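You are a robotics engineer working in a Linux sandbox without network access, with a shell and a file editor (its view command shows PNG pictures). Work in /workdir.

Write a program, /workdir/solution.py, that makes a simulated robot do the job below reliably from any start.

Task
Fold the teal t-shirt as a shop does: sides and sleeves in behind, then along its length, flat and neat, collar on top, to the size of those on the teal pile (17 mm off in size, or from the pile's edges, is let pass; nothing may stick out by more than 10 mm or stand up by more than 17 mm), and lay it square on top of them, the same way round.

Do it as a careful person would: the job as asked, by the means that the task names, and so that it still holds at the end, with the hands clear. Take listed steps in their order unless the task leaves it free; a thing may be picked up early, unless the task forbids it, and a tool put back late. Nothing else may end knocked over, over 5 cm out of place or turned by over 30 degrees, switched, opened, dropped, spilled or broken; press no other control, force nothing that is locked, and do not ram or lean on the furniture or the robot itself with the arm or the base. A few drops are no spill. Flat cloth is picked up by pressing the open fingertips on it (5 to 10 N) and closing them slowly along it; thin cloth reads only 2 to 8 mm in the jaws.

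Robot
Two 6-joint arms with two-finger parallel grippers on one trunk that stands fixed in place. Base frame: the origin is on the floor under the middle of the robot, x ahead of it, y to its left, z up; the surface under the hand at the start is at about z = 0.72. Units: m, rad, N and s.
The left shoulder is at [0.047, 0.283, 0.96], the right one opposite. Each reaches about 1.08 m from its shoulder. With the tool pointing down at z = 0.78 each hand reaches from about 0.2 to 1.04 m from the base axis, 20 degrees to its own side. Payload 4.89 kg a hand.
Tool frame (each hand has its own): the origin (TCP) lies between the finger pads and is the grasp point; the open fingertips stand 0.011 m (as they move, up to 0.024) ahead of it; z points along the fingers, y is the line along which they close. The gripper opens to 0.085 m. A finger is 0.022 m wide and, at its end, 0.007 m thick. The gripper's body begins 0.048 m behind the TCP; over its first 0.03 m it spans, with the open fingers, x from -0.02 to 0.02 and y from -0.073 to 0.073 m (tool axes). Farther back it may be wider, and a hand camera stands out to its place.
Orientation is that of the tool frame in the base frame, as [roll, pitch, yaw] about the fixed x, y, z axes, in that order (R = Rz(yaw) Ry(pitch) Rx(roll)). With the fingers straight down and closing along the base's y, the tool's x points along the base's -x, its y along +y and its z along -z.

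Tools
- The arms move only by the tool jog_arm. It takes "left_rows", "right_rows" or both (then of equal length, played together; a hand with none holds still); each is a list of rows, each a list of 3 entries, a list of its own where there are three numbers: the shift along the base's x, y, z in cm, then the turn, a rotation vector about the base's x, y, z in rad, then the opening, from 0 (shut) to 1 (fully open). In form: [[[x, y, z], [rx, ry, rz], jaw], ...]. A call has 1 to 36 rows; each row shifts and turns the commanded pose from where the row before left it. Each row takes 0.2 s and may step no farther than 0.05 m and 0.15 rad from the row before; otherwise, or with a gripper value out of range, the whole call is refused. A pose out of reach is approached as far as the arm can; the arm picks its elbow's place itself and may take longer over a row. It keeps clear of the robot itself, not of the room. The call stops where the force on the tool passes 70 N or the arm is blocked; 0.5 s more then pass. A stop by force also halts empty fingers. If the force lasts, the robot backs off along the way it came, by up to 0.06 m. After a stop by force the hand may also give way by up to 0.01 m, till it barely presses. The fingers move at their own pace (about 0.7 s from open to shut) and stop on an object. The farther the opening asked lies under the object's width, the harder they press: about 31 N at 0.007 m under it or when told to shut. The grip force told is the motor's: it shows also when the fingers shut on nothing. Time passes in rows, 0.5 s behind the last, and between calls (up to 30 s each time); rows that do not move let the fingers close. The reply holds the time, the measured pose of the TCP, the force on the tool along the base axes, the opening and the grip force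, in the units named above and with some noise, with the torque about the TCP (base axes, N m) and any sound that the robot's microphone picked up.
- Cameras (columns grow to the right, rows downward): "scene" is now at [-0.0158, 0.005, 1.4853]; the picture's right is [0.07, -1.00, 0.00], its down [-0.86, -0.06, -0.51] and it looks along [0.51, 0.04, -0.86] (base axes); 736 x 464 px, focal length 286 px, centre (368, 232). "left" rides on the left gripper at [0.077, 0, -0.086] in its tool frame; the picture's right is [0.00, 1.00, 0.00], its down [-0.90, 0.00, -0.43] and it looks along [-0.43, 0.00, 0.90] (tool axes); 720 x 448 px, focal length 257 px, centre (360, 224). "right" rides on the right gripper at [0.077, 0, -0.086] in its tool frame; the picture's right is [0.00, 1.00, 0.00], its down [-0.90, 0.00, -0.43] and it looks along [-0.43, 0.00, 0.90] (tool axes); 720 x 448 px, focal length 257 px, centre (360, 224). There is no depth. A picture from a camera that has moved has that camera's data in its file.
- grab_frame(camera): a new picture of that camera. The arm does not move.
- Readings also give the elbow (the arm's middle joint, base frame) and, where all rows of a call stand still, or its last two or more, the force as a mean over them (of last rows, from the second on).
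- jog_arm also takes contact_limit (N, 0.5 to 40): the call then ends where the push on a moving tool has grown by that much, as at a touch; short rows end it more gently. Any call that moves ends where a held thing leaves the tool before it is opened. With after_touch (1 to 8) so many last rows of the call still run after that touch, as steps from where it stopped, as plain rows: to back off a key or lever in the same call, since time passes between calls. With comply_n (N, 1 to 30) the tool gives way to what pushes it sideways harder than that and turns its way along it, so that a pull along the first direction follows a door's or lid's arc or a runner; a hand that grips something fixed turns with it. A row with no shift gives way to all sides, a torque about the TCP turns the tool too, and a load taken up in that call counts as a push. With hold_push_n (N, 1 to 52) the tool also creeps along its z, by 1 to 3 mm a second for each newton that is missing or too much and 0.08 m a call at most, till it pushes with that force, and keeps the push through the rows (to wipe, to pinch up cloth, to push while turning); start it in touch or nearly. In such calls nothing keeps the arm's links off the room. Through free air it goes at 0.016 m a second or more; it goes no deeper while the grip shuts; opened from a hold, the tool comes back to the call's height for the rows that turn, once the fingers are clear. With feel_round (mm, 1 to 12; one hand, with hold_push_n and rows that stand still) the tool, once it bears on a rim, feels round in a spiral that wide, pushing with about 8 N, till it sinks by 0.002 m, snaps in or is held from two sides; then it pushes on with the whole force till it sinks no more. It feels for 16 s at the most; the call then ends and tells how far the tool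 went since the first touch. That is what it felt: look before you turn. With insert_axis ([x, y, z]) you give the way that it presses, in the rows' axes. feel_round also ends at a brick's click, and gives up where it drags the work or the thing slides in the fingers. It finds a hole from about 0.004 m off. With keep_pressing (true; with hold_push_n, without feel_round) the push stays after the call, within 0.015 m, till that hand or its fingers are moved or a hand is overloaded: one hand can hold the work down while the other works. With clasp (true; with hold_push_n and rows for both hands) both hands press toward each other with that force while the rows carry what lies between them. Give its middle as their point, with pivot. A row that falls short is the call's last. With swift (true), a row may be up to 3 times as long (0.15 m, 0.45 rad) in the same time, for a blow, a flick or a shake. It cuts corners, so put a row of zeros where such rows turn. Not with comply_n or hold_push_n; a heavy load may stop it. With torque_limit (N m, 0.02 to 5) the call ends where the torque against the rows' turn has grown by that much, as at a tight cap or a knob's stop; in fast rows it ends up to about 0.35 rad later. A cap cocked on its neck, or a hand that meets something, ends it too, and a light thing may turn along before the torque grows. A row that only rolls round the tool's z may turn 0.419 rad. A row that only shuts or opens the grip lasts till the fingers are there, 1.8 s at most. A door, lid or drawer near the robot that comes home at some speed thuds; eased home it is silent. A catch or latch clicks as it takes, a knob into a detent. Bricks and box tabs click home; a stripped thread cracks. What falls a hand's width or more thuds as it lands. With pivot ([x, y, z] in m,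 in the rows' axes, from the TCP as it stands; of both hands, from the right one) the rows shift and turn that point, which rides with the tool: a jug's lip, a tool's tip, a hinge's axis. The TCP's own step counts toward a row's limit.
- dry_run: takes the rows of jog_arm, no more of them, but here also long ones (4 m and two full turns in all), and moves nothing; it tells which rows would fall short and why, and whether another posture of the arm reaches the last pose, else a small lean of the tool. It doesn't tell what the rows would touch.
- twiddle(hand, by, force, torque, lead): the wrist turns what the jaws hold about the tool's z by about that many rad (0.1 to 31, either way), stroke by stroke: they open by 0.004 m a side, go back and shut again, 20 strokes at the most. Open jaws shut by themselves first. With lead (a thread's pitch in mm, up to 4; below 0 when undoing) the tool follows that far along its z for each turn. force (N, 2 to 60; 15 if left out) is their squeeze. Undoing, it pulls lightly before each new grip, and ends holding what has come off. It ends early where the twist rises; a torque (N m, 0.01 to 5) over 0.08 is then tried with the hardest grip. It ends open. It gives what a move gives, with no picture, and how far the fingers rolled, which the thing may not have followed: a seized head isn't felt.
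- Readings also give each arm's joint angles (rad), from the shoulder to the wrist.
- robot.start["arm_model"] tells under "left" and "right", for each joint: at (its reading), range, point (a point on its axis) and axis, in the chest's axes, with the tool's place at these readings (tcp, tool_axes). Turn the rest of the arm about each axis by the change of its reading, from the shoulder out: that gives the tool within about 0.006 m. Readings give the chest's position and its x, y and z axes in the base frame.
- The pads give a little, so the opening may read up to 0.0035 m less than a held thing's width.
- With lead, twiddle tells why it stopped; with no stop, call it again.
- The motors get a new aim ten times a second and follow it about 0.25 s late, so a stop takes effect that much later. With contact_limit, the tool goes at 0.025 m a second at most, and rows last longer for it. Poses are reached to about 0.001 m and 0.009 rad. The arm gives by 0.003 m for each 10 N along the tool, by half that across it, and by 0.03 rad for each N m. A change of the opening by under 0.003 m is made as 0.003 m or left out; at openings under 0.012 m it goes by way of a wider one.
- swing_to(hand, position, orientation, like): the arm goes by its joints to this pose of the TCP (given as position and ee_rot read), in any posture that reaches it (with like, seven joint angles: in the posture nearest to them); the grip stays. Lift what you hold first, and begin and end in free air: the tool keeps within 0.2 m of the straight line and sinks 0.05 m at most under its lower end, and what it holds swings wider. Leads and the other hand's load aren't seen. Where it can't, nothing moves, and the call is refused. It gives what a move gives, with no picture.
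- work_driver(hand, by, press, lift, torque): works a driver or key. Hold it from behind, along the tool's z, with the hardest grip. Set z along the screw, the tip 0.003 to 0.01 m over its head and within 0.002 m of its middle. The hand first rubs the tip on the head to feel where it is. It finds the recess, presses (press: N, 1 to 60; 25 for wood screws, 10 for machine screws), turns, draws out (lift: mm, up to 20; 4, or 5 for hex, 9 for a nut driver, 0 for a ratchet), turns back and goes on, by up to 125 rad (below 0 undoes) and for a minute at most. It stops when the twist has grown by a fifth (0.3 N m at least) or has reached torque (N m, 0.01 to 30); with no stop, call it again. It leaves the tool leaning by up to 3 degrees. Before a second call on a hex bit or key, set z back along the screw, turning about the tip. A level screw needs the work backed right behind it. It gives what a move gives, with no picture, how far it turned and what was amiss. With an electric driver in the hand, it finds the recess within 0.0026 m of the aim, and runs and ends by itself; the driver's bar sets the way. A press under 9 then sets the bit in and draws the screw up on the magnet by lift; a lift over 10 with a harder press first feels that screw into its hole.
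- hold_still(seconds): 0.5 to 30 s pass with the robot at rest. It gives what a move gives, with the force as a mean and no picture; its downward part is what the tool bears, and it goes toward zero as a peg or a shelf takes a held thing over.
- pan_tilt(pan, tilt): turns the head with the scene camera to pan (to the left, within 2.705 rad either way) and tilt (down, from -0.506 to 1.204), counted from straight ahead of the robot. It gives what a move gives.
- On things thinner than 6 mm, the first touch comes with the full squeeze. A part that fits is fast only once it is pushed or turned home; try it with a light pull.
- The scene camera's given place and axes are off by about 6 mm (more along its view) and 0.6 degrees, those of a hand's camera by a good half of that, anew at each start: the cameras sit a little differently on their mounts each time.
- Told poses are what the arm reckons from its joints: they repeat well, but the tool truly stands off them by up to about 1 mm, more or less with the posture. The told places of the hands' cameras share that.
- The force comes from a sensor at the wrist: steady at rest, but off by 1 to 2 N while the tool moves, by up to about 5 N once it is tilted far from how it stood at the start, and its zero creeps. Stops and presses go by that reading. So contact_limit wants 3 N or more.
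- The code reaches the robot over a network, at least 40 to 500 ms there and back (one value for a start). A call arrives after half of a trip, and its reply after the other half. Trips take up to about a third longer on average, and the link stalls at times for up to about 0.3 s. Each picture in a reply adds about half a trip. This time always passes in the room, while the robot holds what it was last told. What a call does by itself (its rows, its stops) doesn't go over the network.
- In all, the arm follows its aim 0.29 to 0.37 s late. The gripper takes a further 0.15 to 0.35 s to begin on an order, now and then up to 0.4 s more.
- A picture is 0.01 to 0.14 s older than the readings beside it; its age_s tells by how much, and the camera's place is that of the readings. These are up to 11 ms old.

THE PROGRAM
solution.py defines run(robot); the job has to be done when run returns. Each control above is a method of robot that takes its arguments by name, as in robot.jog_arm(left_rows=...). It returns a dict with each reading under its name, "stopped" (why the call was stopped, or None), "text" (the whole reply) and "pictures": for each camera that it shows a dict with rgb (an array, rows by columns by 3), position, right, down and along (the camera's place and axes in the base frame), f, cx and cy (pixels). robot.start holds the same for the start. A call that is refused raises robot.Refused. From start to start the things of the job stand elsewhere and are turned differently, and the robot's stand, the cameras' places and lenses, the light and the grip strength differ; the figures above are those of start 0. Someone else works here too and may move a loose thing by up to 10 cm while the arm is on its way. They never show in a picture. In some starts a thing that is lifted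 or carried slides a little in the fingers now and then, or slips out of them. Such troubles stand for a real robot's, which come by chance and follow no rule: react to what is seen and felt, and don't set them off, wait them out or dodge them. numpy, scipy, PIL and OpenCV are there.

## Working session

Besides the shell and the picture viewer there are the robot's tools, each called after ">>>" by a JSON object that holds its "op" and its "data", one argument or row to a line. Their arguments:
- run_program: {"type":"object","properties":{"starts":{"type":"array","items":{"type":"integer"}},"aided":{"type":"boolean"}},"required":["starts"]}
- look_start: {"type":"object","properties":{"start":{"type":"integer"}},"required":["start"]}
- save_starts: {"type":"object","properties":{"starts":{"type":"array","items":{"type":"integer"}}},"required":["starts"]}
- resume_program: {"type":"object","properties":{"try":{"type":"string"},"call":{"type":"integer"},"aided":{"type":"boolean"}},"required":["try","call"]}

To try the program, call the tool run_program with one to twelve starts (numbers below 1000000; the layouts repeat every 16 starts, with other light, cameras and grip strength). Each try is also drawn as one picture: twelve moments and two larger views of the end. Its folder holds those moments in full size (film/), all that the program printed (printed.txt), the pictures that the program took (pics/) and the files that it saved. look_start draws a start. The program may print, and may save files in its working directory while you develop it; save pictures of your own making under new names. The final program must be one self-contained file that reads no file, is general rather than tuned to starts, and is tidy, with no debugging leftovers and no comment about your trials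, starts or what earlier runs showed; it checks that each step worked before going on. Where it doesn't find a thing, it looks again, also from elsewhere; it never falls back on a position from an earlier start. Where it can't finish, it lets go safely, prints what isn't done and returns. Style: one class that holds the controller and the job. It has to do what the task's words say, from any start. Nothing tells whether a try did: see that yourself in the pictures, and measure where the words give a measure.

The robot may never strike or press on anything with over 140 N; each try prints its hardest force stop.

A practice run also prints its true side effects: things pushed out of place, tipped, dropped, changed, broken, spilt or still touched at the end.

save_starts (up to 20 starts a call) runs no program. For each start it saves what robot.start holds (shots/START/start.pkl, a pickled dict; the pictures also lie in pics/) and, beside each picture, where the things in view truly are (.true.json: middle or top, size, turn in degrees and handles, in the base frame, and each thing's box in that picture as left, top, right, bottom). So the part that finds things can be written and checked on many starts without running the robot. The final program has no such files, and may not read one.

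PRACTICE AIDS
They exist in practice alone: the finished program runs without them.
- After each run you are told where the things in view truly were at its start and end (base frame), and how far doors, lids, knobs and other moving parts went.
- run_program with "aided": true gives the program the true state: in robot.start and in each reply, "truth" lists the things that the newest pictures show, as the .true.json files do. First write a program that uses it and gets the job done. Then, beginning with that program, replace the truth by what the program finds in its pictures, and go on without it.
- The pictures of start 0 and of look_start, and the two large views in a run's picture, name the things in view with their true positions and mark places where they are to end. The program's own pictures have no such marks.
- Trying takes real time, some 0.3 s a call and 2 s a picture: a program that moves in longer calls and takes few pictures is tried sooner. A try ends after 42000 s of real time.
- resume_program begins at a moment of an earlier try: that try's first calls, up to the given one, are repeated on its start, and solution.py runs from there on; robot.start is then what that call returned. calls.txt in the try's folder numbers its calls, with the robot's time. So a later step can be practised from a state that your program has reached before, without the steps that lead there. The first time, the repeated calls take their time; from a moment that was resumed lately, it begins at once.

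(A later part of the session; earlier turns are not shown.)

View /workdir/pics/m.png

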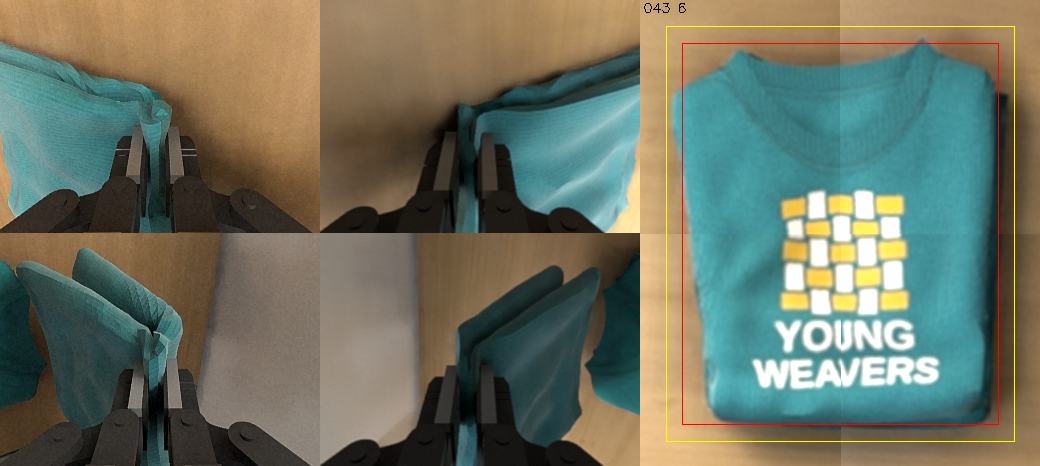

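```bash
cd /workdir; ls; ls dev; cat dev/main.py
```

```text
__pycache__
dev
pics
runs
shots
solution.py
start0
air.py
arm.py
arm2.py
armfit.npy
base.py
crop.py
e1.py
e10.py
e11.py
e12.py
e13.py
e14.py
e2.py
e3.py
e4.py
e5.py
e6.py
e7.py
e8.py
e9.py
fit.py
fit2.py
fit3.py
lib1.py
main.py
main_v1.py
main_v2.py
main_v3.py
main_v4.py
main_v5.py
main_v6.py
main_v7.py
mk.py
mkr.py
mock.py
mont.py
p.py
pick.py
r1.py
r2.py
r3.py
r4.py
s2.py
s3.py
s4.py
s5.py
s6.py
s7.py
s8.py
sill.py
sum.py
t1.py
t10.py
t11.py
t12.py
t13.py
t14.py
t2.py
t3.py
t4.py
t5.py
t6.py
t7.py
t8.py
t9.py
trace.py
tv.py
tv2.py
tv3.py
util.py
vision.py
x1.py
x2.py
"""Folds a t-shirt that lies back up, as a shop does, and lays it collar up on the pile beside it.

Both hands fold each side in, and then the hem up to the collar. The packet, still face down, is spun half round on the
table, lifted by its fold and laid over onto the pile, where it is nudged square if it needs that.
Lengths are in metres and angles in radians; places are in the base frame unless the shirt's own axes are named.
"""
from collections import namedtuple
from itertools import chain, product

import cv2
import numpy as np
from scipy import ndimage
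from scipy.optimize import least_squares
from scipy.spatial import cKDTree
from scipy.spatial.distance import cdist
from scipy.spatial.transform import Rotation

HANDS = ("left", "right")
SIDE = {"left": 1, "right": -1}
UP = np.array([0.0, 0.0, 1.0])
FINGERS_DOWN = np.diag([-1.0, 1.0, -1.0])
OPEN = 0.085

# Where the inner finger stands, the way from it to the cloth's edge, and the hand's yaw.
Grip = namedtuple("Grip", "point out yaw")
# Folded cloth seen from above: its rectangle, whose yaw points to the collar, and the points seen along its edge.
Box = namedtuple("Box", "centre yaw length width edge")


def heading(yaw):
    return np.array([np.cos(yaw), np.sin(yaw)])


def axes(yaw):
    """Rows: the directions ahead and to the left of a heading."""
    return np.array([heading(yaw), heading(yaw + np.pi / 2)])


def wrap(angle):
    return (angle + np.pi) % (2 * np.pi) - np.pi


def pose(point, z, yaw, gap, lean=(0.0, 0.0)):
    """A hand's pose: place of the fingertips, yaw, opening, and the angles by which the wrist leans along x and y."""
    return np.r_[point, z, yaw, gap, lean]


def shifted(poses, shift=(0.0, 0.0), rise=0.0, gap=None, rows=1):
    """The leg that ends at these poses, shifted (for each hand its own way, if given by hand), raised or opened."""
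    shifts = shift if isinstance(shift, dict) else dict.fromkeys(HANDS, shift)
    leg = {hand: pose(p[:2] + shifts[hand], p[2] + rise, p[3], p[4] if gap is None else gap, p[5:])
           for hand, p in poses.items() if hand in HANDS}
    return dict(leg, rows=rows)


def outline_distance(points, corners):
    """Distance of each point from a clockwise polygon, negative inside it."""
    sides = np.roll(corners, -1, 0) - corners
    offset = points[:, None] - corners
    along = np.clip((offset * sides).sum(2) / (sides * sides).sum(1), 0, 1)
    distance = np.linalg.norm(offset - along[..., None] * sides, axis=2)
    i, k = np.arange(len(points)), distance.argmin(1)
    return distance[i, k] * np.sign(offset[i, k, 1] * sides[k, 0] - offset[i, k, 0] * sides[k, 1])


class ShirtFolder:
    # Rough cut of half a t-shirt (along it from the hem, across from its middle); it is fitted to the pictures.
    CUT = np.array([[0.0, 0.165], [0.265, 0.165], [0.25, 0.205], [0.34, 0.26],
                    [0.40, 0.16], [0.438, 0.067], [0.45, 0.054], [0.435, 0.023]])
    HEM, ARMPIT, CUFF_LOW, CUFF_HIGH, SHOULDER, NECK_SIDE, NECK_POINT, NAPE = range(8)

    # The robot
    MOUNT_EDGE = 0.17                  # its mounting plate reaches this far ahead
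    UPPER_ARM, FOREARM = 0.425, 0.392
    ARM_OFFSET = 0.134                 # of the wrist, sideways from the shoulder's upright axis
    HAND = 0.266                       # from the wrist to the fingertips
    NEAREST, FARTHEST = 0.28, 0.808    # of the wrist from the shoulder
    WRIST_TURN = 2.97                  # the last joint turns no farther than this
    APART = 0.02                       # room kept between the arms

    # The cloth
    CLOTH = 0.003                      # thickness of the open shirt
    BITE = 0.032                       # how far inside an edge the inner finger stands
    DRAWN = 0.005                      # how far a pinch draws the open shirt toward the hands
    TUCK = np.array([0.009, 0.004])    # side folds lie this far inside the pile's width, at the hem and at the sleeve
    BULGE = np.array([0.001, -0.004])  # and this far outside the line over which the hands carry them
    HEM_SPAN, FOLD_SPAN = 0.065, 0.06  # of each hand from the shirt's middle line, on the hem and on the fold
    FOLD_BITE = 0.04                   # how far inside the fold the inner finger stands
    SKEW, STRETCH = 0.02, 0.003        # the hands end this much turned and nearer, as the laid shirt lags behind them
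    SLACK = 0.004                      # how far its top layer follows a nudge before the others do

    LAST_TILT = 0.6
    GRID = 0.004                       # cell of the top view
    TRIES = 6                          # for each step of the job
    LET_PASS, STICK_OUT = 0.017, 0.010

    def __init__(self, robot):
        self.robot = robot
        self.reply = robot.start
        chest, chest_axes = np.array(self.reply["chest position"]), np.array(self.reply["chest axes"])
        self.shoulder = {hand: chest + self.reply["arm_model"][hand]["point"][0] @ chest_axes for hand in HANDS}
        self.mount_error = {camera: np.zeros(6) for camera in ("scene",) + HANDS}
        self.table = 0.72
        self.far_limit = None                                     # the table is known to be free this far ahead
        self.origin, self.yaw, self.cut = None, None, self.CUT    # middle of the hem, way to the collar, shape
        self.packet = None
        self.pile, self.pile_top = None, None
        self.poses = {}
        for hand in HANDS:
            self.adopt_reading(hand, OPEN)

    # ---- moving ----

    @staticmethod
    def finger_length(gap):
        """How far the fingertips stand ahead of the TCP; they swing on a parallelogram."""
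        return 0.024 - 0.057 + np.sqrt(0.057 ** 2 - (gap / 2 - 0.006) ** 2)

    def tcp(self, p):
        turn = Rotation.from_rotvec([-p[6], p[5], 0]) * Rotation.from_rotvec(p[3] * UP)
        frame = turn.as_matrix() @ FINGERS_DOWN
        return p[:3] - frame[:, 2] * self.finger_length(p[4]), frame

    def adopt_reading(self, hand, gap, pressed=False):
        """Takes the measured pose for the commanded one; a pressing arm has given way a little."""
        position = np.array(self.reply[hand + "_position"])
        frame = Rotation.from_euler("xyz", self.reply[hand + "_ee_rot"]).as_matrix()
        if pressed:
            position[2] -= 0.00035 * max(self.reply[hand + "_contact_force"][2], 0)
        lean = -frame[:2, 2]
        lean = lean * np.arccos(np.clip(-frame[2, 2], -1, 1)) / max(np.linalg.norm(lean), 1e-9)
        upright = Rotation.from_rotvec([lean[1], -lean[0], 0]).as_matrix() @ frame
        joints = self.reply[hand + "_joint angles"]
        wound = SIDE[hand] * (joints[6] - joints[0])
        yaw = wound + wrap(np.arctan2(-upright[1, 0], -upright[0, 0]) - wound)
        tip = position + frame[:, 2] * self.finger_length(gap)
        self.poses[hand] = pose(tip[:2], tip[2], yaw, gap, lean)

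    def path(self, legs):
        """Cuts legs into steps of one row each. A leg gives poses by hand and may give its least number of "rows"."""
        hands = [hand for hand in HANDS if any(hand in leg for leg in legs)]
        steps = [{hand: self.poses[hand] for hand in hands}]
        for leg in legs:
            start = steps[-1]
            change = {hand: leg.get(hand, start[hand]) - start[hand] for hand in hands}
            count = leg.get("rows", 1)
            for c in change.values():
                turn = np.hypot(c[3], np.linalg.norm(c[5:]))
                count = max(count, (np.linalg.norm(c[:3]) + 0.024 * turn + 0.3 * abs(c[4])) / 0.044, turn / 0.125)
            for share in np.linspace(0, 1, int(np.ceil(count)) + 1)[1:]:
                steps.append({hand: start[hand] + share * change[hand] for hand in hands})
        return steps

    def rows(self, steps):
        rows = {}
        for hand in steps[0]:
            places = [self.tcp(step[hand]) for step in steps]
            rows[hand + "_rows"] = [
                [(100 * (new[0] - old[0])).tolist(), Rotation.from_matrix(new[1] @ old[1].T).as_rotvec().tolist(),
                 float(np.clip(step[hand][4] / OPEN, 0, 1))] for old, new, step in zip(places, places[1:], steps[1:])]
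        return rows

    def move(self, *legs, until_lost=False, **options):
        """Plays the legs; tells whether they ended early at a touch, or at a loss of the cloth, as was asked for."""
        steps = self.path(legs)
        while len(steps) > 1:
            part = steps[:37]
            self.reply = self.robot.jog_arm(**self.rows(part), **options)
            stopped = self.reply["stopped"] or ("out of reach" if "out of reach" in self.reply["text"] else "")
            reached = len(part) - 1
            if stopped:
                reached = min(range(1, len(part)), key=lambda i: sum(
                    np.linalg.norm(self.tcp(p)[0] - self.reply[hand + "_position"]) for hand, p in part[i].items()))
            self.poses.update(part[reached])
            if stopped or options:
                for hand, p in part[reached].items():
                    self.adopt_reading(hand, p[4], pressed=bool(options))
            lost = "left the tool" in stopped
            if (stopped and "contact_limit" in options) or (lost and until_lost):
                return True
            if stopped and not lost:
                raise RuntimeError("a move ended early: " + stopped)
            steps = self.path(steps[reached:]) if lost else steps[reached:]
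        return False

    def rest_poses(self):
        return {hand: pose((0.48, 0.36 * side), self.table + 0.28, -side * np.pi / 4, OPEN)
                for hand, side in SIDE.items()}

    def rest(self):
        """Takes the hands out of the way, each to its own side first, so that the arms don't meet."""
        goal = self.rest_poses()
        self.move({hand: np.r_[p[0], (p[1:] + goal[hand][1:]) / 2] for hand, p in self.poses.items()}, goal)

    def feel_height(self, hand, point, highest, lowest):
        over = {hand: pose(point, highest, self.poses[hand][3], 0.03)}
        self.move(shifted(over, rise=0.1), over, {"rows": 2})
        touched = self.move(shifted(over, rise=lowest - highest, rows=(highest - lowest) / 0.0025), contact_limit=4)
        height = self.reply[hand + "_position"][2] - self.finger_length(0.03)
        self.move(shifted(over, rise=0.1))
        if not touched:
            raise RuntimeError("no surface was felt where one was seen")
        return height

    # ---- what the arms can reach ----

    def falling_short(self, legs):
        """The hands that would not get through these legs, each of which is tried as one long row."""
        halfway = {hand: (self.poses[hand] + legs[0][hand]) / 2 for hand in HANDS}
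        text = self.robot.dry_run(**self.rows([self.poses, halfway] + legs))["text"]
        return [hand for hand in HANDS if hand + " hand would fall short" in text or "other arm" in text]

    def lean_limit(self, hand, point, way):
        """How far the wrist may lean along a way before it comes too near its shoulder; below 0 it has to lean back."""
        leans = np.arange(-0.6, 1.0, 0.01)
        wrists = point + self.HAND * np.sin(leans)[:, None] * way
        near = np.linalg.norm(wrists - self.shoulder[hand][:2], axis=1) < self.NEAREST + 0.025 * np.maximum(leans, 0)
        entering = near[1:] & ~near[:-1]
        return leans[entering.argmax()] if entering.any() else leans[-1]

    def upright(self, hand, point, z, yaw, gap):
        """The pose at a point whose wrist leans ahead no more than the shoulder asks for."""
        lean = 0.05 - self.lean_limit(hand, point, heading(np.pi))
        return {hand: pose(point, z, yaw, gap, (max(lean, 0), 0))}

    def arm_shape(self, hand, p):
        """Spheres (middles, radii) round an arm's shoulder, wrist and hand, and how far inside its reach it is."""
        tool_x, tool_y, down = self.tcp(p)[1].T
        shoulder, wrist = self.shoulder[hand], p[:3] - self.HAND * down
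        x, y, _ = wrist - shoulder
        turn = np.arctan2(y, x) + SIDE[hand] * np.arcsin(min(self.ARM_OFFSET / np.hypot(x, y), 1))
        inward = np.r_[heading(turn - SIDE[hand] * np.pi / 2), 0]
        link = SIDE[hand] * np.cross(inward, down)
        link /= np.linalg.norm(link)
        joint = wrist - 0.1 * link
        span = np.linalg.norm(joint - shoulder - self.ARM_OFFSET * inward)
        bend = (span ** 2 + self.UPPER_ARM ** 2 - self.FOREARM ** 2) / (2 * self.UPPER_ARM * span)
        slope = np.arcsin((joint[2] - shoulder[2]) / span) + np.arccos(min(bend, 1))
        housing = shoulder + 0.038 * np.r_[np.cos(slope) * heading(turn), np.sin(slope)]
        knuckles, camera = wrist + 0.162 * down + 0.01 * tool_x, wrist + 0.144 * down + 0.079 * tool_x
        starts, ends, radii = zip((housing + 0.05 * inward, housing + 0.127 * inward, 0.09),
                                  (joint - 0.12 * inward, joint - 0.026 * inward, 0.064),
                                  (joint - 0.042 * link, joint + 0.06 * link, 0.034),
                                  (wrist - 0.03 * down, wrist + 0.145 * down, 0.033),
                                  (knuckles - 0.026 * tool_y, knuckles + 0.026 * tool_y, 0.058),
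                                  (camera - 0.013 * tool_y, camera + 0.013 * tool_y, 0.042))
        inside = min(self.FARTHEST - span, np.hypot(x, y) - self.NEAREST, p[0] - p[4] / 2 - self.MOUNT_EDGE - 0.02)
        return np.linspace(starts, ends, 7).reshape(-1, 3), np.tile(radii, 7), inside

    def lack_of_room(self, legs):
        """By how much the arms overstep their reach, or come too near each other, at the worst of these legs."""
        lack = 0.0
        for leg in legs:
            middles, radii, inside = zip(*(self.arm_shape(hand, leg[hand]) for hand in HANDS))
            apart = (cdist(*middles) - np.add.outer(*radii)).min()
            lack = max(lack, -min(inside), self.APART - apart)
        return lack

    # ---- seeing ----

    def picture(self, camera):
        return dict(self.robot.grab_frame(camera=camera)["pictures"][camera], camera=camera)

    def look_down(self, point, yaw, height, hand="right"):
        """A picture from straight above a point, the other hand out of the way."""
        above = pose(point + 0.045 * heading(yaw), self.table + height, yaw, OPEN, 0.25 * heading(yaw))
        self.move({**self.rest_poses(), hand: above}, {"rows": 2})
        for each in HANDS:
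            self.adopt_reading(each, OPEN)
        return self.picture(hand)
< truncated lines 352-723 >
...ack * heading(min(self.yaw, 0) + np.pi / 2))
            return False
        return True

    def fold_side(self, sleeve_hand, outline, sleeve_height, off=(0.0, 0.0)):
        """Folds in the side of that hand, which takes the cuff while the other takes the side at the hem.
        The crease is set off to the left by so much, at the hem and at the sleeve."""
        side = SIDE[sleeve_hand]
        hem_hand = "right" if sleeve_hand == "left" else "left"
        ahead, across = axes(self.yaw) * [[1], [side]]
        low, high = self.cut[self.CUFF_LOW], self.cut[self.CUFF_HIGH]
        slant = np.arctan2(*(high - low)[::-1])
        out = across * np.cos(slant) - ahead * np.sin(slant)
        cuff = self.at(*(low + 0.7 * (high - low)) * (1, side))
        hem = self.at(0.045, side * self.cut[self.HEM, 1])
        hem = hem + ahead * max(self.MOUNT_EDGE + 0.058 - hem[0], 0) / ahead[0]
        grips = {hem_hand: Grip(hem - self.BITE * across, across, self.yaw + side * np.pi),
                 sleeve_hand: Grip(cuff - (self.BITE + 0.001) * out, out, self.yaw + side * slant)}
        if not self.pinch(grips, outline, self.BITE + 0.011, self.CLOTH):
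            return False
        self.origin = self.origin + self.DRAWN * across
        grips = {hand: grip._replace(point=grip.point + self.DRAWN * across) for hand, grip in grips.items()}
        lines = side * (self.pile.width / 2 - self.TUCK - self.BULGE) + off
        creases = {hem_hand: self.at(0, lines[0]), sleeve_hand: self.at(0, lines[1])}
        return self.turn_over(grips, creases, across, {hem_hand: 0.01, sleeve_hand: sleeve_height}, lean=0.7)

    # ---- laying the packet over onto the pile ----

    def hang(self):
        """How far the packet hangs down from the hands that hold its fold."""
        return self.packet.length - self.FOLD_BITE + 0.012

    def over_pile(self, along, rise, leans, gap):
        """Both hands at the fold, so far ahead of where they are to end and so high above the pile.
        Leans gives for each hand how far its wrist leans ahead and to the left."""
        yaw = self.pile.yaw + self.SKEW
        ahead, left = axes(yaw)
        end = self.pile.centre + heading(self.pile.yaw) * (self.FOLD_BITE - self.STRETCH - self.packet.length / 2)
        leg = {}
        for (hand, side), lean in zip(SIDE.items(), leans):
            point = (end + (along + 0.015 * max(lean[0], 0) - gap / 2 * np.cos(lean[0])) * ahead
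                     + (side * self.FOLD_SPAN - 0.01 * lean[1]) * left)
            leg[hand] = pose(point, self.pile_top + rise + gap / 2 * abs(np.sin(lean[0])), yaw - side * np.pi / 2,
                             gap, lean @ axes(yaw))
        x, y = leg["right"][:2] + self.HAND * leg["right"][5:] - self.shoulder["right"][:2]
        arm_yaw = np.arctan2(y, x) - np.arcsin(min(self.ARM_OFFSET / np.hypot(x, y), 0.5))
        leg["right"][3] = min(leg["right"][3], arm_yaw + self.WRIST_TURN)
        return leg

    def laying_legs(self, short, far_leans, near_leans):
        """The legs that bring the hanging packet over the pile's far edge (or so much short of it), that lay it down
        toward the robot, and that let it go."""
        hang = self.hang()
        farthest = hang + 0.01 - short

        def at(along, rise, gap=0.0, rows=1):
            share = along / farthest if gap == 0 else 0
            return dict(self.over_pile(along, rise, near_leans + share * (far_leans - near_leans), gap), rows=rows)

        bring = [at(farthest, hang + 0.025, rows=rows) for rows in (14, 3)]
        lay = []
        for share in np.linspace(0, 1, 11):
            back, up = (heading((1 - share) * np.pi / 2) + (share, 1 - share)) / 2
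            lay.append(at(farthest + back * (0.015 - farthest), 0.024 + up * (hang - 0.032), rows=1 + (share > 0.55)))
        lay += [at(0, 0.022, rows=2), at(0, 0.014)]
        let_go = [at(0, 0.014, 0.045, 4), at(0, 0.014, 0.045, 2), at(-0.02, 0.026, 0.035, 3),
                  at(-0.015, 0.042, 0.035, 2), at(0.005, 0.06, 0.035, 2)]
        return bring, lay, let_go + [shifted(let_go[-1], {"left": (0.08, 0.1), "right": (0.08, 0.02)}, 0.06, rows=6)]

    def plan_laying(self):
        """The laying legs with the mildest leans at which both arms reach over the pile without meeting."""
        def near_cost(leans):
            lack = self.lack_of_room(self.laying_legs(0, leans, leans)[2])
            return (leans ** 2 * (1, 3)).sum() + np.ptp(leans[:, 0]) ** 2 + 100 * lack

        def far_cost(option):
            short, ((lean, aside), _) = option
            bring, lay, _ = self.laying_legs(*option, near)
            return (short / 0.016) ** 2 + (lean + 0.55) ** 2 + 8 * aside + 500 * self.lack_of_room(bring[:1] + lay[::2])

        near = min((np.array([[left, aside], [right, 0]]) for left, right, aside
                    in product(np.arange(0, 0.9, 0.08), np.arange(0, 0.7, 0.08), (0, 0.1, 0.2))), key=near_cost)
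        far = min(((short, np.array([[lean, aside], [max(lean, -0.9), 0]])) for short, lean, aside
                   in product(0.01 * np.arange(5), (-1.15, -0.9, -0.6, -0.3, 0, 0.2), 0.09 * np.arange(5))),
                  key=far_cost)
        legs = self.laying_legs(*far, near)
        if self.lack_of_room(chain(*legs)) > 0.008:
            raise RuntimeError("the two hands don't get to the pile together")
        return legs

    # ---- the steps of the job: each looks first, and gives False if it is to be taken up again ----

    def survey(self):
        """Measures the open shirt and the pile; the first time, it also feels how high the table and the pile are."""
        overview = self.spot_shirt([scale * self.CUT for scale in (0.9, 1.0, 1.1)])
        if self.pile_top is None:
            beside = self.at(0.15, self.cut[self.HEM, 1] + 0.06)
            self.table = self.feel_height("left", beside, self.table + 0.025, self.table - 0.03)
        views = self.measure_shirt()
        if views is None:
            return False
        self.find_pile(views + [overview])
        if self.pile_top is None:
            self.far_limit = self.shirt_outline()[:, 0].max() + 0.025
            self.pile_top = self.feel_height("right", self.pile.centre, self.table + 0.09, self.table + 0.005)
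            self.measure_pile(self.pile.centre, self.shirt_outline())
        self.rest()
        return True

    def fold_left_side(self):
        return self.survey() and self.has_room() and self.fold_side("left", self.shirt_outline(), 0.01)

    def fold_right_side(self):
        off = self.measure_first_fold()
        if off is None:
            return False
        if np.abs(off).max() > 2 * self.LET_PASS:
            raise RuntimeError("the left side has not stayed folded")
        return self.fold_side("right", self.shirt_outline(self.pile.width / 2), 0.018, np.clip(off, -0.015, 0.015))

    def fold_length(self):
        """Lifts the hem, draws the strip nearer to give the hands room at the collar, and lays the hem there."""
        strip = self.measure_box(self.at(self.cut[self.NECK_POINT, 0] / 2, 0), self.table + 0.005, 0.34,
                                 self.yaw, self.yaw + np.pi / 2)
        if strip is None:
            return False
        if abs(strip.width - self.pile.width) > 2 * self.LET_PASS:
            raise RuntimeError(f"with its sides folded in the shirt is {strip.width:.3f} m wide")
        self.origin, self.yaw = strip.centre - heading(strip.yaw) * strip.length / 2, strip.yaw
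        edge = self.on_shirt(strip.edge)
        hem = np.median(edge[(edge[:, 0] < 0.03) & (np.abs(edge[:, 1]) < 0.07), 0])

        def grips():
            return {hand: Grip(self.at(hem + self.BITE, side * self.HEM_SPAN), -heading(self.yaw),
                               self.yaw - side * np.pi / 2) for hand, side in SIDE.items()}

        if not self.pinch(grips(), strip.edge, self.BITE + 0.012, 0.004, tilt=0.06):
            return False
        back = min(min(p[0] for p in self.poses.values()) - self.MOUNT_EDGE - 0.035, 0.075)
        self.move(*[shifted(self.poses, along * heading(self.yaw), rise, rows=rows)
                    for along, rise, rows in ((0, 0.06, 3), (-back, 0.15, 5), (0.09 - back, 0.145, 3))])
        seen = self.on_shirt(self.edges([self.picture(hand) for hand in HANDS], self.table + 0.004))
        seen = seen[(np.abs(seen[:, 1]) < strip.width / 2 + 0.025) & (seen[:, 0] < strip.length + 0.01)]
        if len(seen) < 50:
            raise RuntimeError("the collar is not to be seen beyond the lifted hem")
        collar = np.percentile(seen[:, 0], 99.5)
        shift, turn = self.register(seen[seen[:, 0] > collar - 0.17], edge, (collar - strip.length, 0))
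        self.origin, self.yaw = self.at(*shift), self.yaw + turn
        self.packet = self.pile._replace(centre=self.at(strip.length - self.pile.length / 2, 0), yaw=self.yaw)
        room = self.far_limit - 0.04 - max(self.at(strip.length, side * self.HEM_SPAN)[0] for side in (1, -1))
        creases = dict.fromkeys(HANDS, self.at(strip.length - self.pile.length, 0))
        return self.turn_over(grips(), creases, -heading(self.yaw), dict.fromkeys(HANDS, 0.02),
                              lean=min(np.arctan(room / 0.18), 0.55), begun=0.5, gap=0.026)

    def turn_round(self):
        """Spins the packet under two fingertips until its collar points at the robot."""
        if not self.measure_packet():
            return False
        centre, yaw = self.packet.centre, self.packet.yaw
        turn = wrap(-yaw - np.pi / 2) - np.pi / 2
        if abs(turn) < 0.25:
            return True
        hand_yaw = wrap(2 * yaw) / 2 + np.pi / 2
        down = {"right": pose(centre, self.table + 0.012, hand_yaw, 0.08)}
        place = np.minimum(centre, (self.far_limit - 0.23, np.inf))
        if self.come_down(down, self.packet.edge):
            self.push(down, {"right": pose(place, self.table + 0.012, hand_yaw + 1.05 * turn, 0.08)})
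            self.packet = self.packet._replace(centre=place, yaw=np.pi)
        return False

    def lay_on_pile(self):
        """Lifts the packet by its fold until it hangs, and lays it down on the pile on its other face.
        If it slips from a hand on the way up, or the pile has been moved, it is laid back on the table."""
        if not (self.measure_pile(self.pile.centre) and self.turn_round()):
            return False
        self.rest()
        bring, lay, let_go = self.plan_laying()
        yaw, hang = wrap(self.packet.yaw - np.pi), self.hang()
        out, left = axes(yaw)
        fold = self.packet.centre + out * (self.packet.length / 2 - self.FOLD_BITE)
        grips = {hand: Grip(fold + side * self.FOLD_SPAN * left, out, yaw - side * np.pi / 2)
                 for hand, side in SIDE.items()}

        def over_table(back, height, rows):
            return dict({hand: pose(grip.point - back * hang * out, self.table + height, grip.yaw, 0)
                         for hand, grip in grips.items()}, rows=rows)

        if not self.pinch(grips, self.packet.edge, self.FOLD_BITE + 0.014, 0.0076, press=8, tilt=0.18, last_tilt=self.LAST_TILT):
            return False
        clear = self.pile_top - self.table + hang + 0.025
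        lost = self.move(over_table(0.33, 0.56 * hang, 5), over_table(0.7, 0.94 * hang, 4), over_table(0.7, clear, 3),
                         until_lost=True)
        if not lost and self.holding():
            self.move(*bring)
            if not self.has_moved(self.pile.edge, self.pile_top - 0.015, HANDS):
                self.move(*lay)
                self.move(*let_go)
                self.rest()
                return True
        way_back = [over_table(1, clear, 14), over_table(1, hang - 0.01, 3), over_table(0.6, 0.62 * hang, 5)]
        self.move(*[leg for leg in way_back if leg["left"][2] < self.poses["left"][2] + 0.01], over_table(0, 0.016, 8))
        self.move(*self.comb_out(self.poses, dict.fromkeys(HANDS, out), 0.04))
        self.rest()
        return False

    def square_up(self):
        """Checks the laid shirt against the pile's edges. Where one is near its limit and the opposite one has room to
        spare, the shirt is first nudged over with two fingertips."""
        for nudges_left in (2, 1, 0):
            beyond, turn = self.measure_laid()
            if beyond is None:
                return False
            tight = (beyond.max(0) > 0.7 * self.STICK_OUT) | (beyond.min(0) < -0.7 * self.LET_PASS)
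            shift = (tight * (beyond[1] - beyond[0]) / 2) @ axes(self.pile.yaw)
            off_in_size = np.abs(beyond.sum(0)).max() > self.LET_PASS
            if off_in_size or not nudges_left or (np.linalg.norm(shift) < 0.0025 and abs(turn) < 0.06):
                break
            down = self.upright("right", self.pile.centre - 0.015 * heading(self.pile.yaw), self.pile_top + 0.01,
                                self.pile.yaw + np.pi / 2, 0.08)
            goal = shifted(down, shift + np.clip(shift, -self.SLACK, self.SLACK), rows=4)
            goal["right"][3] -= np.clip(turn, -0.1, 0.1)
            self.move(shifted(down, rise=0.04), shifted(down, rows=3))
            self.push(down, goal, settle=8)
        self.rest()
        if off_in_size or beyond.max() > self.STICK_OUT or beyond.min() < -self.LET_PASS:
            millimetres = np.round(1000 * beyond.ravel())
            raise RuntimeError(f"its far, left, near and right edges lie {millimetres} mm beyond the pile's")
        return True

    def let_go(self):
        """Sets down what the hands may hold, and takes them clear."""
        low = {hand: p.copy() for hand, p in self.poses.items()}
        for p in low.values():
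            if p[4] == 0:
                p[2] = min(p[2], self.pile_top + 0.04)
        try:
            opened = shifted(low, rise=0.005, gap=0.04, rows=4)
            self.move(shifted(low, rows=8), opened, shifted(opened, rise=0.1))
            self.rest()
        except (RuntimeError, self.robot.Refused) as trouble:
            print("The hands could not be taken clear:", trouble)

    def do_job(self):
        steps = [("folding the left side in", self.fold_left_side),
                 ("folding the right side in", self.fold_right_side),
                 ("folding the shirt along its length", self.fold_length),
                 ("turning it round", self.turn_round),
                 ("laying it on the pile", self.lay_on_pile),
                 ("setting it square with the pile's edges", self.square_up)]
        for number, (_, step) in enumerate(steps):
            try:
                if not any(step() for _ in range(self.TRIES)):
                    raise RuntimeError(f"it did not work in {self.TRIES} tries")
            except (RuntimeError, ValueError, self.robot.Refused) as trouble:
                self.let_go()
                print(f"Not done: {', '.join(name for name, _ in steps[number:])}. Reason: {trouble}.")
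                return
        print("The shirt lies folded on the pile.")


def run(robot):
    ShirtFolder(robot).do_job()
```

```bash
cd /workdir/dev; cat mk.py; echo ------; cat e13.py; echo ------; cat x2.py; echo ------; cat trace.py; echo -----; cat tv3.py; echo -----; cat s8.py
```

```text
import sys,pickle,glob
# builds a development solution.py: base + experiment files + a table that tells the practice start
tab={}
for f in glob.glob('/workdir/shots/*/start.pkl'):
    d=pickle.load(open(f,'rb')); tab[int(f.split('/')[-2])]=d['head pan, tilt']
src=''.join(open('/workdir/dev/'+f).read()+'\n' for f in sys.argv[1:])
src+=f"\nTAB={tab}\ndef which(robot):\n    return min(TAB,key=lambda k:np.abs(np.array(TAB[k])-robot.start['head pan, tilt']).sum())\n"
open('/workdir/solution.py','w').write(src)
------
def experiment(robot, k):
    s = ShirtFolder(robot)
    P = dict(FOLD_BITE={4: 0.035, 7: 0.035, 9: 0.035, 13: 0.035, 12: 0.04, 23: 0.04, 15: 0.04, 5: 0.04}.get(k, 0.045))
    print('PAR', P); s.__dict__.update(P)
    s.do_job()
    corner_views(s)
------
def corner_views(s):
    for u, v in ((0.105, 0.095), (0.105, -0.095), (-0.11, -0.09), (-0.11, 0.09)):
        p = s.pile.centre + np.array([u, v]) @ axes(s.pile.yaw); p[0] = max(p[0], 0.25)
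        s.look_down(p, 0.0, 0.27)
    s.rest()
------
import time, pickle, traceback
np.set_printoptions(precision=4, suppress=True, linewidth=200)
class Traced:
    def __init__(s, robot):
        s.r = robot; s.start = robot.start; s.Refused = robot.Refused; s.n = 0; s.t0 = time.time()
    def __getattr__(s, name):
        def call(**kw):
            o = getattr(s.r, name)(**kw); s.n += 1
            st = [f.name for f in traceback.extract_stack()[:-1]]
            who = [f for f in st[st.index('experiment') + 1:] if f not in ('move', 'picture', 'do_job', 'wrapped', 'look_down', 'p') and f[0] != '<']
            line = f"#{s.n} {name} {'/'.join(who)} t={o.get('t')} real={time.time()-s.t0:.0f} {o.get('stopped') or ''}"
            if name == 'jog_arm':
                for h in HANDS:
                    if h + '_rows' in kw: line += f" | {h[0]} {o[h+'_position']} F{o[h+'_contact_force']} g{o[h+'_finger_gap']} {o[h+'_grip_force']}"
                if 'out of reach' in o['text']: line += ' !!' + o['text'][:300].replace('\n', ' ')
            print(line)
            if name == 'grab_frame':
                for t in o.get('truth') or []:
                    if t['name'] == 'teal t-shirt': print('   TRUE', {k: v for k, v in t.items() if k not in ('name', 'box')})
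                if 'measure_laid' in who: print('   PILE', [(t['centre'], t['yaw']) for t in o.get('truth') or [] if t['name'] == 'folded teal t-shirt'])
            return o
        return call
def keep(s, tag):
    st = {k: getattr(s, k) for k in ('table', 'mount_error', 'origin', 'yaw', 'cut', 'pile_top', 'far_limit', 'shoulder')}
    st['pile'] = tuple(s.pile); st['packet'] = s.packet and tuple(s.packet); st['gaps'] = {h: s.poses[h][4] for h in HANDS}; st['call'] = s.robot.n
    pickle.dump(st, open(f'state_{tag}.pkl', 'wb')); print('KEEP', tag, s.robot.n)
def spy(name, tag=None):
    f = getattr(ShirtFolder, name)
    def wrapped(s, *a, **k):
        r = f(s, *a, **k); by = traceback.extract_stack()[-2].name
        print('M', name, by, (r.centre, round(r.yaw, 4), round(r.length, 4), round(r.width, 4)) if isinstance(r, Box) else str(r).replace('\n', ''))
        if tag and r: keep(s, tag)
        return r
    setattr(ShirtFolder, name, wrapped)
for a in ('measure_laid', 'measure_box', 'has_moved', 'measure_first_fold', 'has_room', 'pinch', 'turn_over', 'fold_left_side', 'survey survey', 'fold_right_side strip', 'fold_length packet', 'turn_round spun', 'lay_on_pile laid', 'square_up square'): spy(*a.split())
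def run(robot):
    try: experiment(Traced(robot), which(robot))
    except Exception: traceback.print_exc(file=__import__('sys').stdout)
    print(' ' * 3500)
-----
# tv3.py runprefix cols res : last picture of unaided tries, rectified, with the true pile (red) and 10 mm round it (yellow)
from t11 import *
pre,cols,res=sys.argv[1],int(sys.argv[2]),float(sys.argv[3]); hx,hy=0.14,0.12; ims=[]
for d in sorted(sum([glob.glob(f'/workdir/runs/{p}'+('' if 'start' in p else '*')) for p in pre.split(',')],[])):
    run=d.split('/')[-1]; F=sorted(glob.glob(d+'/pics/*.png'))[3:]
    class R: start=load(0)
    s=main.ShirtFolder(R); it=iter(F); s.move=lambda *a,**k:None; s.picture=lambda c:lp(next(it))
    s.spot_shirt([s.CUT]); assert s.measure_shirt()
    p=lp(F[-1]); shape=(int(round(2*hx/res)),int(round(2*hy/res)))
    t=truth(int(re.findall(r'start(\d+)',d)[0])%16)[1]; yaw=np.radians(t['yaw']+90)
    U,V=np.meshgrid(hx-res*np.arange(shape[0]),hy-res*np.arange(shape[1]),indexing='ij'); P=np.stack([U,V],-1)@main.axes(yaw)+t['centre'][:2]
    uv=s.project(p,P,0.774).astype(np.float32); im=cv2.remap(p['rgb'],uv[...,0],uv[...,1],cv2.INTER_CUBIC)
    k=main.ShirtFolder.teal_mask(im)>0; e=np.array([U[k].max()-0.1145,V[k].max()-0.0945,-U[k].min()-0.1145,-V[k].min()-0.0945])*1e3
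    print(run,'beyond the pile: far %+.0f left %+.0f near %+.0f right %+.0f'%tuple(e),' size off %+.0f x %+.0f'%(e[0]+e[2],e[1]+e[3]))
    g=np.median(im[k][:,1]); im=np.clip(im*(150/max(g,60)),0,255).astype(np.uint8)
    for e,c in ((0,(255,0,0)),(0.01,(255,255,0))): cv2.rectangle(im,(round((hy-0.0945-e)/res),round((hx-0.1145-e)/res)),(round((hy+0.0945+e)/res),round((hx+0.1145+e)/res)),c,1)
    cv2.putText(im,run.replace('_start',' '),(3,12),0,0.45,(0,0,0),1); ims.append(im)
while len(ims)%cols: ims.append(ims[0]*0)
save('t',np.vstack([np.hstack(ims[i:i+cols]) for i in range(0,len(ims),cols)]))
-----
# how far the neck reaches beyond the hem, and the splay, before the lift, hanging and laid
from t11 import *
import ast
A=[]
for d in sorted(sum([glob.glob(f'/workdir/runs/{p}*') for p in sys.argv[1:]],[]),key=lambda d:(d.split('_')[0],int(re.findall(r'start(\d+)',d)[0]))):
    L=open(d+'/printed.txt').read().replace('np.float64','').split('\n'); k=int(d.split('start')[-1]); py=np.radians(truth(k%16)[1]['yaw']+90); r=[]
    for key in ('lay_on_pile/pinch','lay_on_pile/has_moved','measure_laid'):
        I=[i for i,l in enumerate(L) if ' grab_frame ' in l and key in l and 'TRUE' in L[i+1]]
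        if not I: r.append([np.nan]*3); continue
        T=ast.literal_eval(L[I[0]+1].split('TRUE ')[1]); c=np.array(T['own_corners']); v=(T['neck']-c[:2].mean(0))*1e3
        B=[l for l in L[:I[0]] if l.startswith('M measure_box measure_packet')]
        a=main.axes(float(re.findall(r'-?\d+\.\d*',B[-1])[2]) if 'pinch' in key else py)
        r.append([-v[2] if 'e/has' in key else v[:2]@a[0], v[:2]@a[1]*(-1 if 'pinch' in key else 1),np.linalg.norm(c[0]-c[1])*1e3])
    r=np.array(r); A.append(r); print('%-7s'%d.split('/')[-1].replace('_start',' '),' | '.join(' '.join('%4.0f'%x for x in r[:,j]) for j in range(3)),'z%.0f'%(T['top_z']*1e3),L[0][4:].replace("'",'') if d>'/workdir/runs/041' else '')
for f in (np.nanmedian,np.nanstd): print(' '*7,' | '.join(' '.join('%4.0f'%x for x in f(A,axis=0)[:,j]) for j in range(3)))
```

```bash
cd /workdir; sed -n 228,440p dev/main.py
```

```text
        tool_x, tool_y, down = self.tcp(p)[1].T
        shoulder, wrist = self.shoulder[hand], p[:3] - self.HAND * down
        x, y, _ = wrist - shoulder
        turn = np.arctan2(y, x) + SIDE[hand] * np.arcsin(min(self.ARM_OFFSET / np.hypot(x, y), 1))
        inward = np.r_[heading(turn - SIDE[hand] * np.pi / 2), 0]
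        link = SIDE[hand] * np.cross(inward, down)
        link /= np.linalg.norm(link)
        joint = wrist - 0.1 * link
        span = np.linalg.norm(joint - shoulder - self.ARM_OFFSET * inward)
        bend = (span ** 2 + self.UPPER_ARM ** 2 - self.FOREARM ** 2) / (2 * self.UPPER_ARM * span)
        slope = np.arcsin((joint[2] - shoulder[2]) / span) + np.arccos(min(bend, 1))
        housing = shoulder + 0.038 * np.r_[np.cos(slope) * heading(turn), np.sin(slope)]
        knuckles, camera = wrist + 0.162 * down + 0.01 * tool_x, wrist + 0.144 * down + 0.079 * tool_x
        starts, ends, radii = zip((housing + 0.05 * inward, housing + 0.127 * inward, 0.09),
                                  (joint - 0.12 * inward, joint - 0.026 * inward, 0.064),
                                  (joint - 0.042 * link, joint + 0.06 * link, 0.034),
                                  (wrist - 0.03 * down, wrist + 0.145 * down, 0.033),
                                  (knuckles - 0.026 * tool_y, knuckles + 0.026 * tool_y, 0.058),
                                  (camera - 0.013 * tool_y, camera + 0.013 * tool_y, 0.042))
        inside = min(self.FARTHEST - span, np.hypot(x, y) - self.NEAREST, p[0] - p[4] / 2 - self.MOUNT_EDGE - 0.02)
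        return np.linspace(starts, ends, 7).reshape(-1, 3), np.tile(radii, 7), inside

    def lack_of_room(self, legs):
        """By how much the arms overstep their reach, or come too near each other, at the worst of these legs."""
        lack = 0.0
        for leg in legs:
            middles, radii, inside = zip(*(self.arm_shape(hand, leg[hand]) for hand in HANDS))
            apart = (cdist(*middles) - np.add.outer(*radii)).min()
            lack = max(lack, -min(inside), self.APART - apart)
        return lack

    # ---- seeing ----

    def picture(self, camera):
        return dict(self.robot.grab_frame(camera=camera)["pictures"][camera], camera=camera)

    def look_down(self, point, yaw, height, hand="right"):
        """A picture from straight above a point, the other hand out of the way."""
        above = pose(point + 0.045 * heading(yaw), self.table + height, yaw, OPEN, 0.25 * heading(yaw))
        self.move({**self.rest_poses(), hand: above}, {"rows": 2})
        for each in HANDS:
            self.adopt_reading(each, OPEN)
        return self.picture(hand)

    def looks_about(self):
        """Pictures of the table, taken as they are asked for: from the turning head, then from the hands."""
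        self.rest()
        yield self.picture("scene")
        for pan in (0.5, -0.5, 0.0):
            self.robot.pan_tilt(pan=pan, tilt=1.0)
            yield self.picture("scene")
        for hand in HANDS:
            yield self.look_down(np.array([0.45, 0.2 * SIDE[hand]]), -SIDE[hand] * np.pi / 2, 0.42, hand)

    def camera(self, picture, error=None):
        """Place and axes of the camera that took a picture, corrected for how it sits on its mount."""
        error = self.mount_error[picture["camera"]] if error is None else error
        frame = np.array([picture["right"], picture["down"], picture["along"]]).T
        return picture["position"] + frame @ error[:3], frame @ Rotation.from_rotvec(error[3:]).as_matrix()

    def on_plane(self, picture, pixels, z, error=None):
        place, frame = self.camera(picture, error)
        rays = np.c_[(pixels - (picture["cx"], picture["cy"])) / picture["f"], np.ones(len(pixels))] @ frame.T
        return (place + rays * (z - place[2]) / np.minimum(rays[:, 2:], -1e-3))[:, :2]

    def project(self, picture, points, z):
        place, frame = self.camera(picture)
        seen = (np.insert(points, 2, z, axis=-1) - place) @ frame
        return picture["f"] * seen[..., :2] / np.maximum(seen[..., 2:], 1e-3) + (picture["cx"], picture["cy"]) - 0.5

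    @staticmethod
    def teal_mask(rgb):
        r, g, b = np.moveaxis(cv2.GaussianBlur(rgb.astype(np.float32), (0, 0), 0.8), 2, 0)
        mask = (g - r > 0.12 * (g + r) + 3) & (np.abs(b - g) < 0.6 * (g - r) + 2)
        mask = cv2.morphologyEx(mask.astype(np.uint8), cv2.MORPH_OPEN, np.ones((3, 3), np.uint8))
        return ndimage.binary_fill_holes(mask).astype(np.uint8)

    def top_view(self, picture):
        """A grid of places on the table, and which of them the picture shows teal."""
        cells = np.moveaxis(np.mgrid[-0.1:1.1:self.GRID, -0.9:0.9:self.GRID], 0, -1)
        pixels = self.project(picture, cells, self.table).astype(np.float32)
        teal = cv2.remap(self.teal_mask(picture["rgb"]), pixels, None, cv2.INTER_NEAREST)
        return cells, teal * (cells[..., 0] > self.MOUNT_EDGE)

    def edge_pixels(self, picture):
        """For each teal patch, the sub-pixel points where it borders on the wooden top."""
        mask, image = self.teal_mask(picture["rgb"]), picture["rgb"].astype(np.float32)
        steps = np.linspace(-3, 3, 25)
        patches = []
        for contour in cv2.findContours(mask, cv2.RETR_EXTERNAL, cv2.CHAIN_APPROX_NONE)[0]:
            if len(contour) < 80:
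                continue
            line = ndimage.gaussian_filter1d(contour[:, 0].astype(float), 1.5, axis=0, mode="wrap")
            tangent = np.roll(line, -2, 0) - np.roll(line, 2, 0)
            normal = np.c_[-tangent[:, 1], tangent[:, 0]] / (np.linalg.norm(tangent, axis=1)[:, None] + 1e-9)
            across = (line[:, None] + steps[None, :, None] * normal[:, None]).astype(np.float32)
            r, g, b = np.moveaxis(cv2.remap(image, across[..., 0], across[..., 1], cv2.INTER_LINEAR), 2, 0)
            teal = (g + b) / 2 - r
            inside = np.clip((teal - teal[:, -1:]) / np.maximum(teal[:, :1] - teal[:, -1:], 1), 0, 1).mean(1)
            points = line + normal * (6.25 * (inside - 0.5) + 0.6)[:, None] + 0.5
            wood = r[:, -1] - b[:, -1] > 0.11 * (r[:, -1] + b[:, -1]) + 4
            framed = ((points > 5) & (points < np.array(mask.shape[::-1]) - 5)).all(1)
            if (wood & framed).sum() > 20:
                patches.append(points[wood & framed])
        return patches

    def edges(self, pictures, z):
        """All edges of cloth in these pictures, taken to lie at one height."""
        patches = [self.on_plane(picture, pixels, z) for picture in pictures for pixels in self.edge_pixels(picture)]
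        return np.vstack(patches + [np.zeros((0, 2))])

    def has_moved(self, outline, z, cameras):
        """Whether the outline that a thing had fits the edges that are seen now clearly better if it is shifted."""
        seen = cKDTree(self.edges([self.picture(camera) for camera in cameras], z))
        lengths = np.r_[0, np.cumsum(np.linalg.norm(np.diff(outline, axis=0), axis=1))]
        points = np.column_stack([np.interp(np.linspace(0, lengths[-1], 100), lengths, values) for values in outline.T])
        shifts = np.mgrid[-0.108:0.11:0.006, -0.108:0.11:0.006].reshape(2, -1).T
        fits = np.exp(-(seen.query(points + shifts[:, None], distance_upper_bound=0.03)[0] / 0.01) ** 2).mean(1)
        return fits.max() > fits[np.linalg.norm(shifts, axis=1) < 0.01].max() + 0.08

    @staticmethod
    def register(points, reference, shift):
        """The shift and the turn about the origin that take the reference outline to the points."""
        tree = cKDTree(reference)
        fit = least_squares(lambda x: tree.query((points - x[:2]) @ axes(x[2]).T)[0], np.r_[shift, 0],
                            loss="soft_l1", f_scale=0.002, x_scale=(1, 1, 5))
        return fit.x[:2], fit.x[2]

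    # ---- measuring the open shirt ----

    def at(self, along, across):
        """Base frame place of a point given in the shirt's own axes."""
        return self.origin + np.array([along, across]) @ axes(self.yaw)

    def on_shirt(self, points):
        """Base frame points in the shirt's own axes."""
        return (points - self.origin) @ axes(self.yaw).T

    @staticmethod
    def outline(origin, yaw, cut, left_edge=np.inf):
        """The corners of a shirt; with left_edge, of one whose left side is folded in along that line."""
        return np.minimum(np.vstack([cut, cut[::-1] * (1, -1)]), (np.inf, left_edge)) @ axes(yaw) + origin

    def shirt_outline(self, left_edge=np.inf):
        return self.outline(self.origin, self.yaw, self.cut, left_edge)

    def spot_shirt(self, cuts, left_edge=np.inf):
        """Finds the shirt roughly, as the cut, place and turn that best match a top view."""
        half = round(0.36 / self.GRID)
        for picture in self.looks_about():
            cells, teal = self.top_view(picture)
            matches = []
            for cut, yaw in product(cuts, np.radians(np.arange(-60, 61, 3))):
                hem = -cut[self.NECK_POINT, 0] / 2 * heading(yaw)
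                corners = np.rint(self.outline(hem, yaw, cut, left_edge)[:, ::-1] / self.GRID + half).astype(np.int32)
                shape = cv2.fillPoly(np.zeros((2 * half + 1,) * 2, np.float32), [corners], 1)
                pattern = (2 * shape - cv2.dilate(shape, np.ones((13, 13), np.uint8))) / shape.sum()
                _, score, _, (j, i) = cv2.minMaxLoc(cv2.matchTemplate(teal.astype(np.float32), pattern, cv2.TM_CCORR))
                matches.append((score, cells[i + half, j + half] + hem, yaw, cut))
            score, *found = max(matches, key=lambda match: match[0])
            if score > 0.7:
                self.origin, self.yaw, self.cut = found
                return picture
        raise RuntimeError("no teal shirt that lies flat is to be seen")

    def measure_shirt(self):
        """Fits the shirt's outline, and with it the mounting errors of the hands' cameras, to views from all round.
        Gives the views, or None if the outline doesn't fit them."""
        middle = self.at(self.cut[self.NECK_POINT, 0] / 2, 0)
        views = []
        for ahead, aside, height, yaw in ((-0.03, 0.16, 0.35, 0.3), (0.04, 0.15, 0.31, 2.7), (0.0, 0.14, 0.19, 1.57)):
            self.move({hand: pose(middle + (ahead, aside * side), self.table + height, -yaw * side, OPEN)
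                       for hand, side in SIDE.items()}, {"rows": 3})
            views += [self.picture(hand) for hand in HANDS]
        z = self.table + self.CLOTH
        edges = [np.vstack(self.edge_pixels(view) + [np.zeros((0, 2))]) for view in views]
        edges = [edge[np.abs(outline_distance(self.on_plane(view, edge, z), self.shirt_outline())) < 0.04][::4]
                 for view, edge in zip(views, edges)]
        spreads = np.r_[np.full(15, 0.005), np.tile(np.repeat([0.003, 0.006], 3), 2)]

        def unpack(x):
            return x[:2], x[2], self.cut + np.r_[0, x[3:18]].reshape(-1, 2), dict(zip(HANDS, x[18:].reshape(2, 6)))

        def misfit(x):
            origin, yaw, cut, errors = unpack(x)
            points = np.vstack([self.on_plane(view, edge, z, errors[view["camera"]])
                                for view, edge in zip(views, edges)])
            return np.r_[outline_distance(points, self.outline(origin, yaw, cut)) / 0.001, x[3:] / spreads]

        fit = least_squares(lambda x: misfit(np.r_[x, 0 * spreads]), np.r_[self.origin, self.yaw],
                            loss="soft_l1", f_scale=3, max_nfev=15)
        fit = least_squares(misfit, np.r_[fit.x, 0 * spreads], loss="soft_l1", f_scale=2, x_scale=0.01, max_nfev=12)
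        fit = least_squares(misfit, fit.x, loss="cauchy", f_scale=2, x_scale=0.01, max_nfev=30)
        if sum(map(len, edges)) < 300 or np.median(np.abs(fit.fun)) > 1.2:
            return None
        self.origin, self.yaw, self.cut, errors = unpack(fit.x)
        self.mount_error.update(errors)
        return views

    def measure_first_fold(self):
        """Finds the shirt again by its open side; gives how far the folded edge is off, at hem and sleeve."""
        self.spot_shirt([self.cut], self.pile.width / 2)
        picture = self.look_down(self.at(self.cut[self.NECK_POINT, 0] / 2, -0.03), self.yaw + np.pi / 2, 0.36)
        self.rest()
        points = self.edges([picture], self.table + self.CLOTH)
        near_outline = np.abs(outline_distance(points, self.shirt_outline(self.pile.width / 2))) < 0.04
        open_side = points[near_outline & (self.on_shirt(points)[:, 1] < 0.04)]
        if len(open_side) < 100:
            return None
        fit = least_squares(lambda x: outline_distance(open_side, self.outline(x[:2], x[2], self.cut)),
                            np.r_[self.origin, self.yaw], loss="soft_l1", f_scale=0.001)
        self.origin, self.yaw = fit.x[:2], fit.x[2]
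        along, across = self.on_shirt(points[near_outline]).T
```

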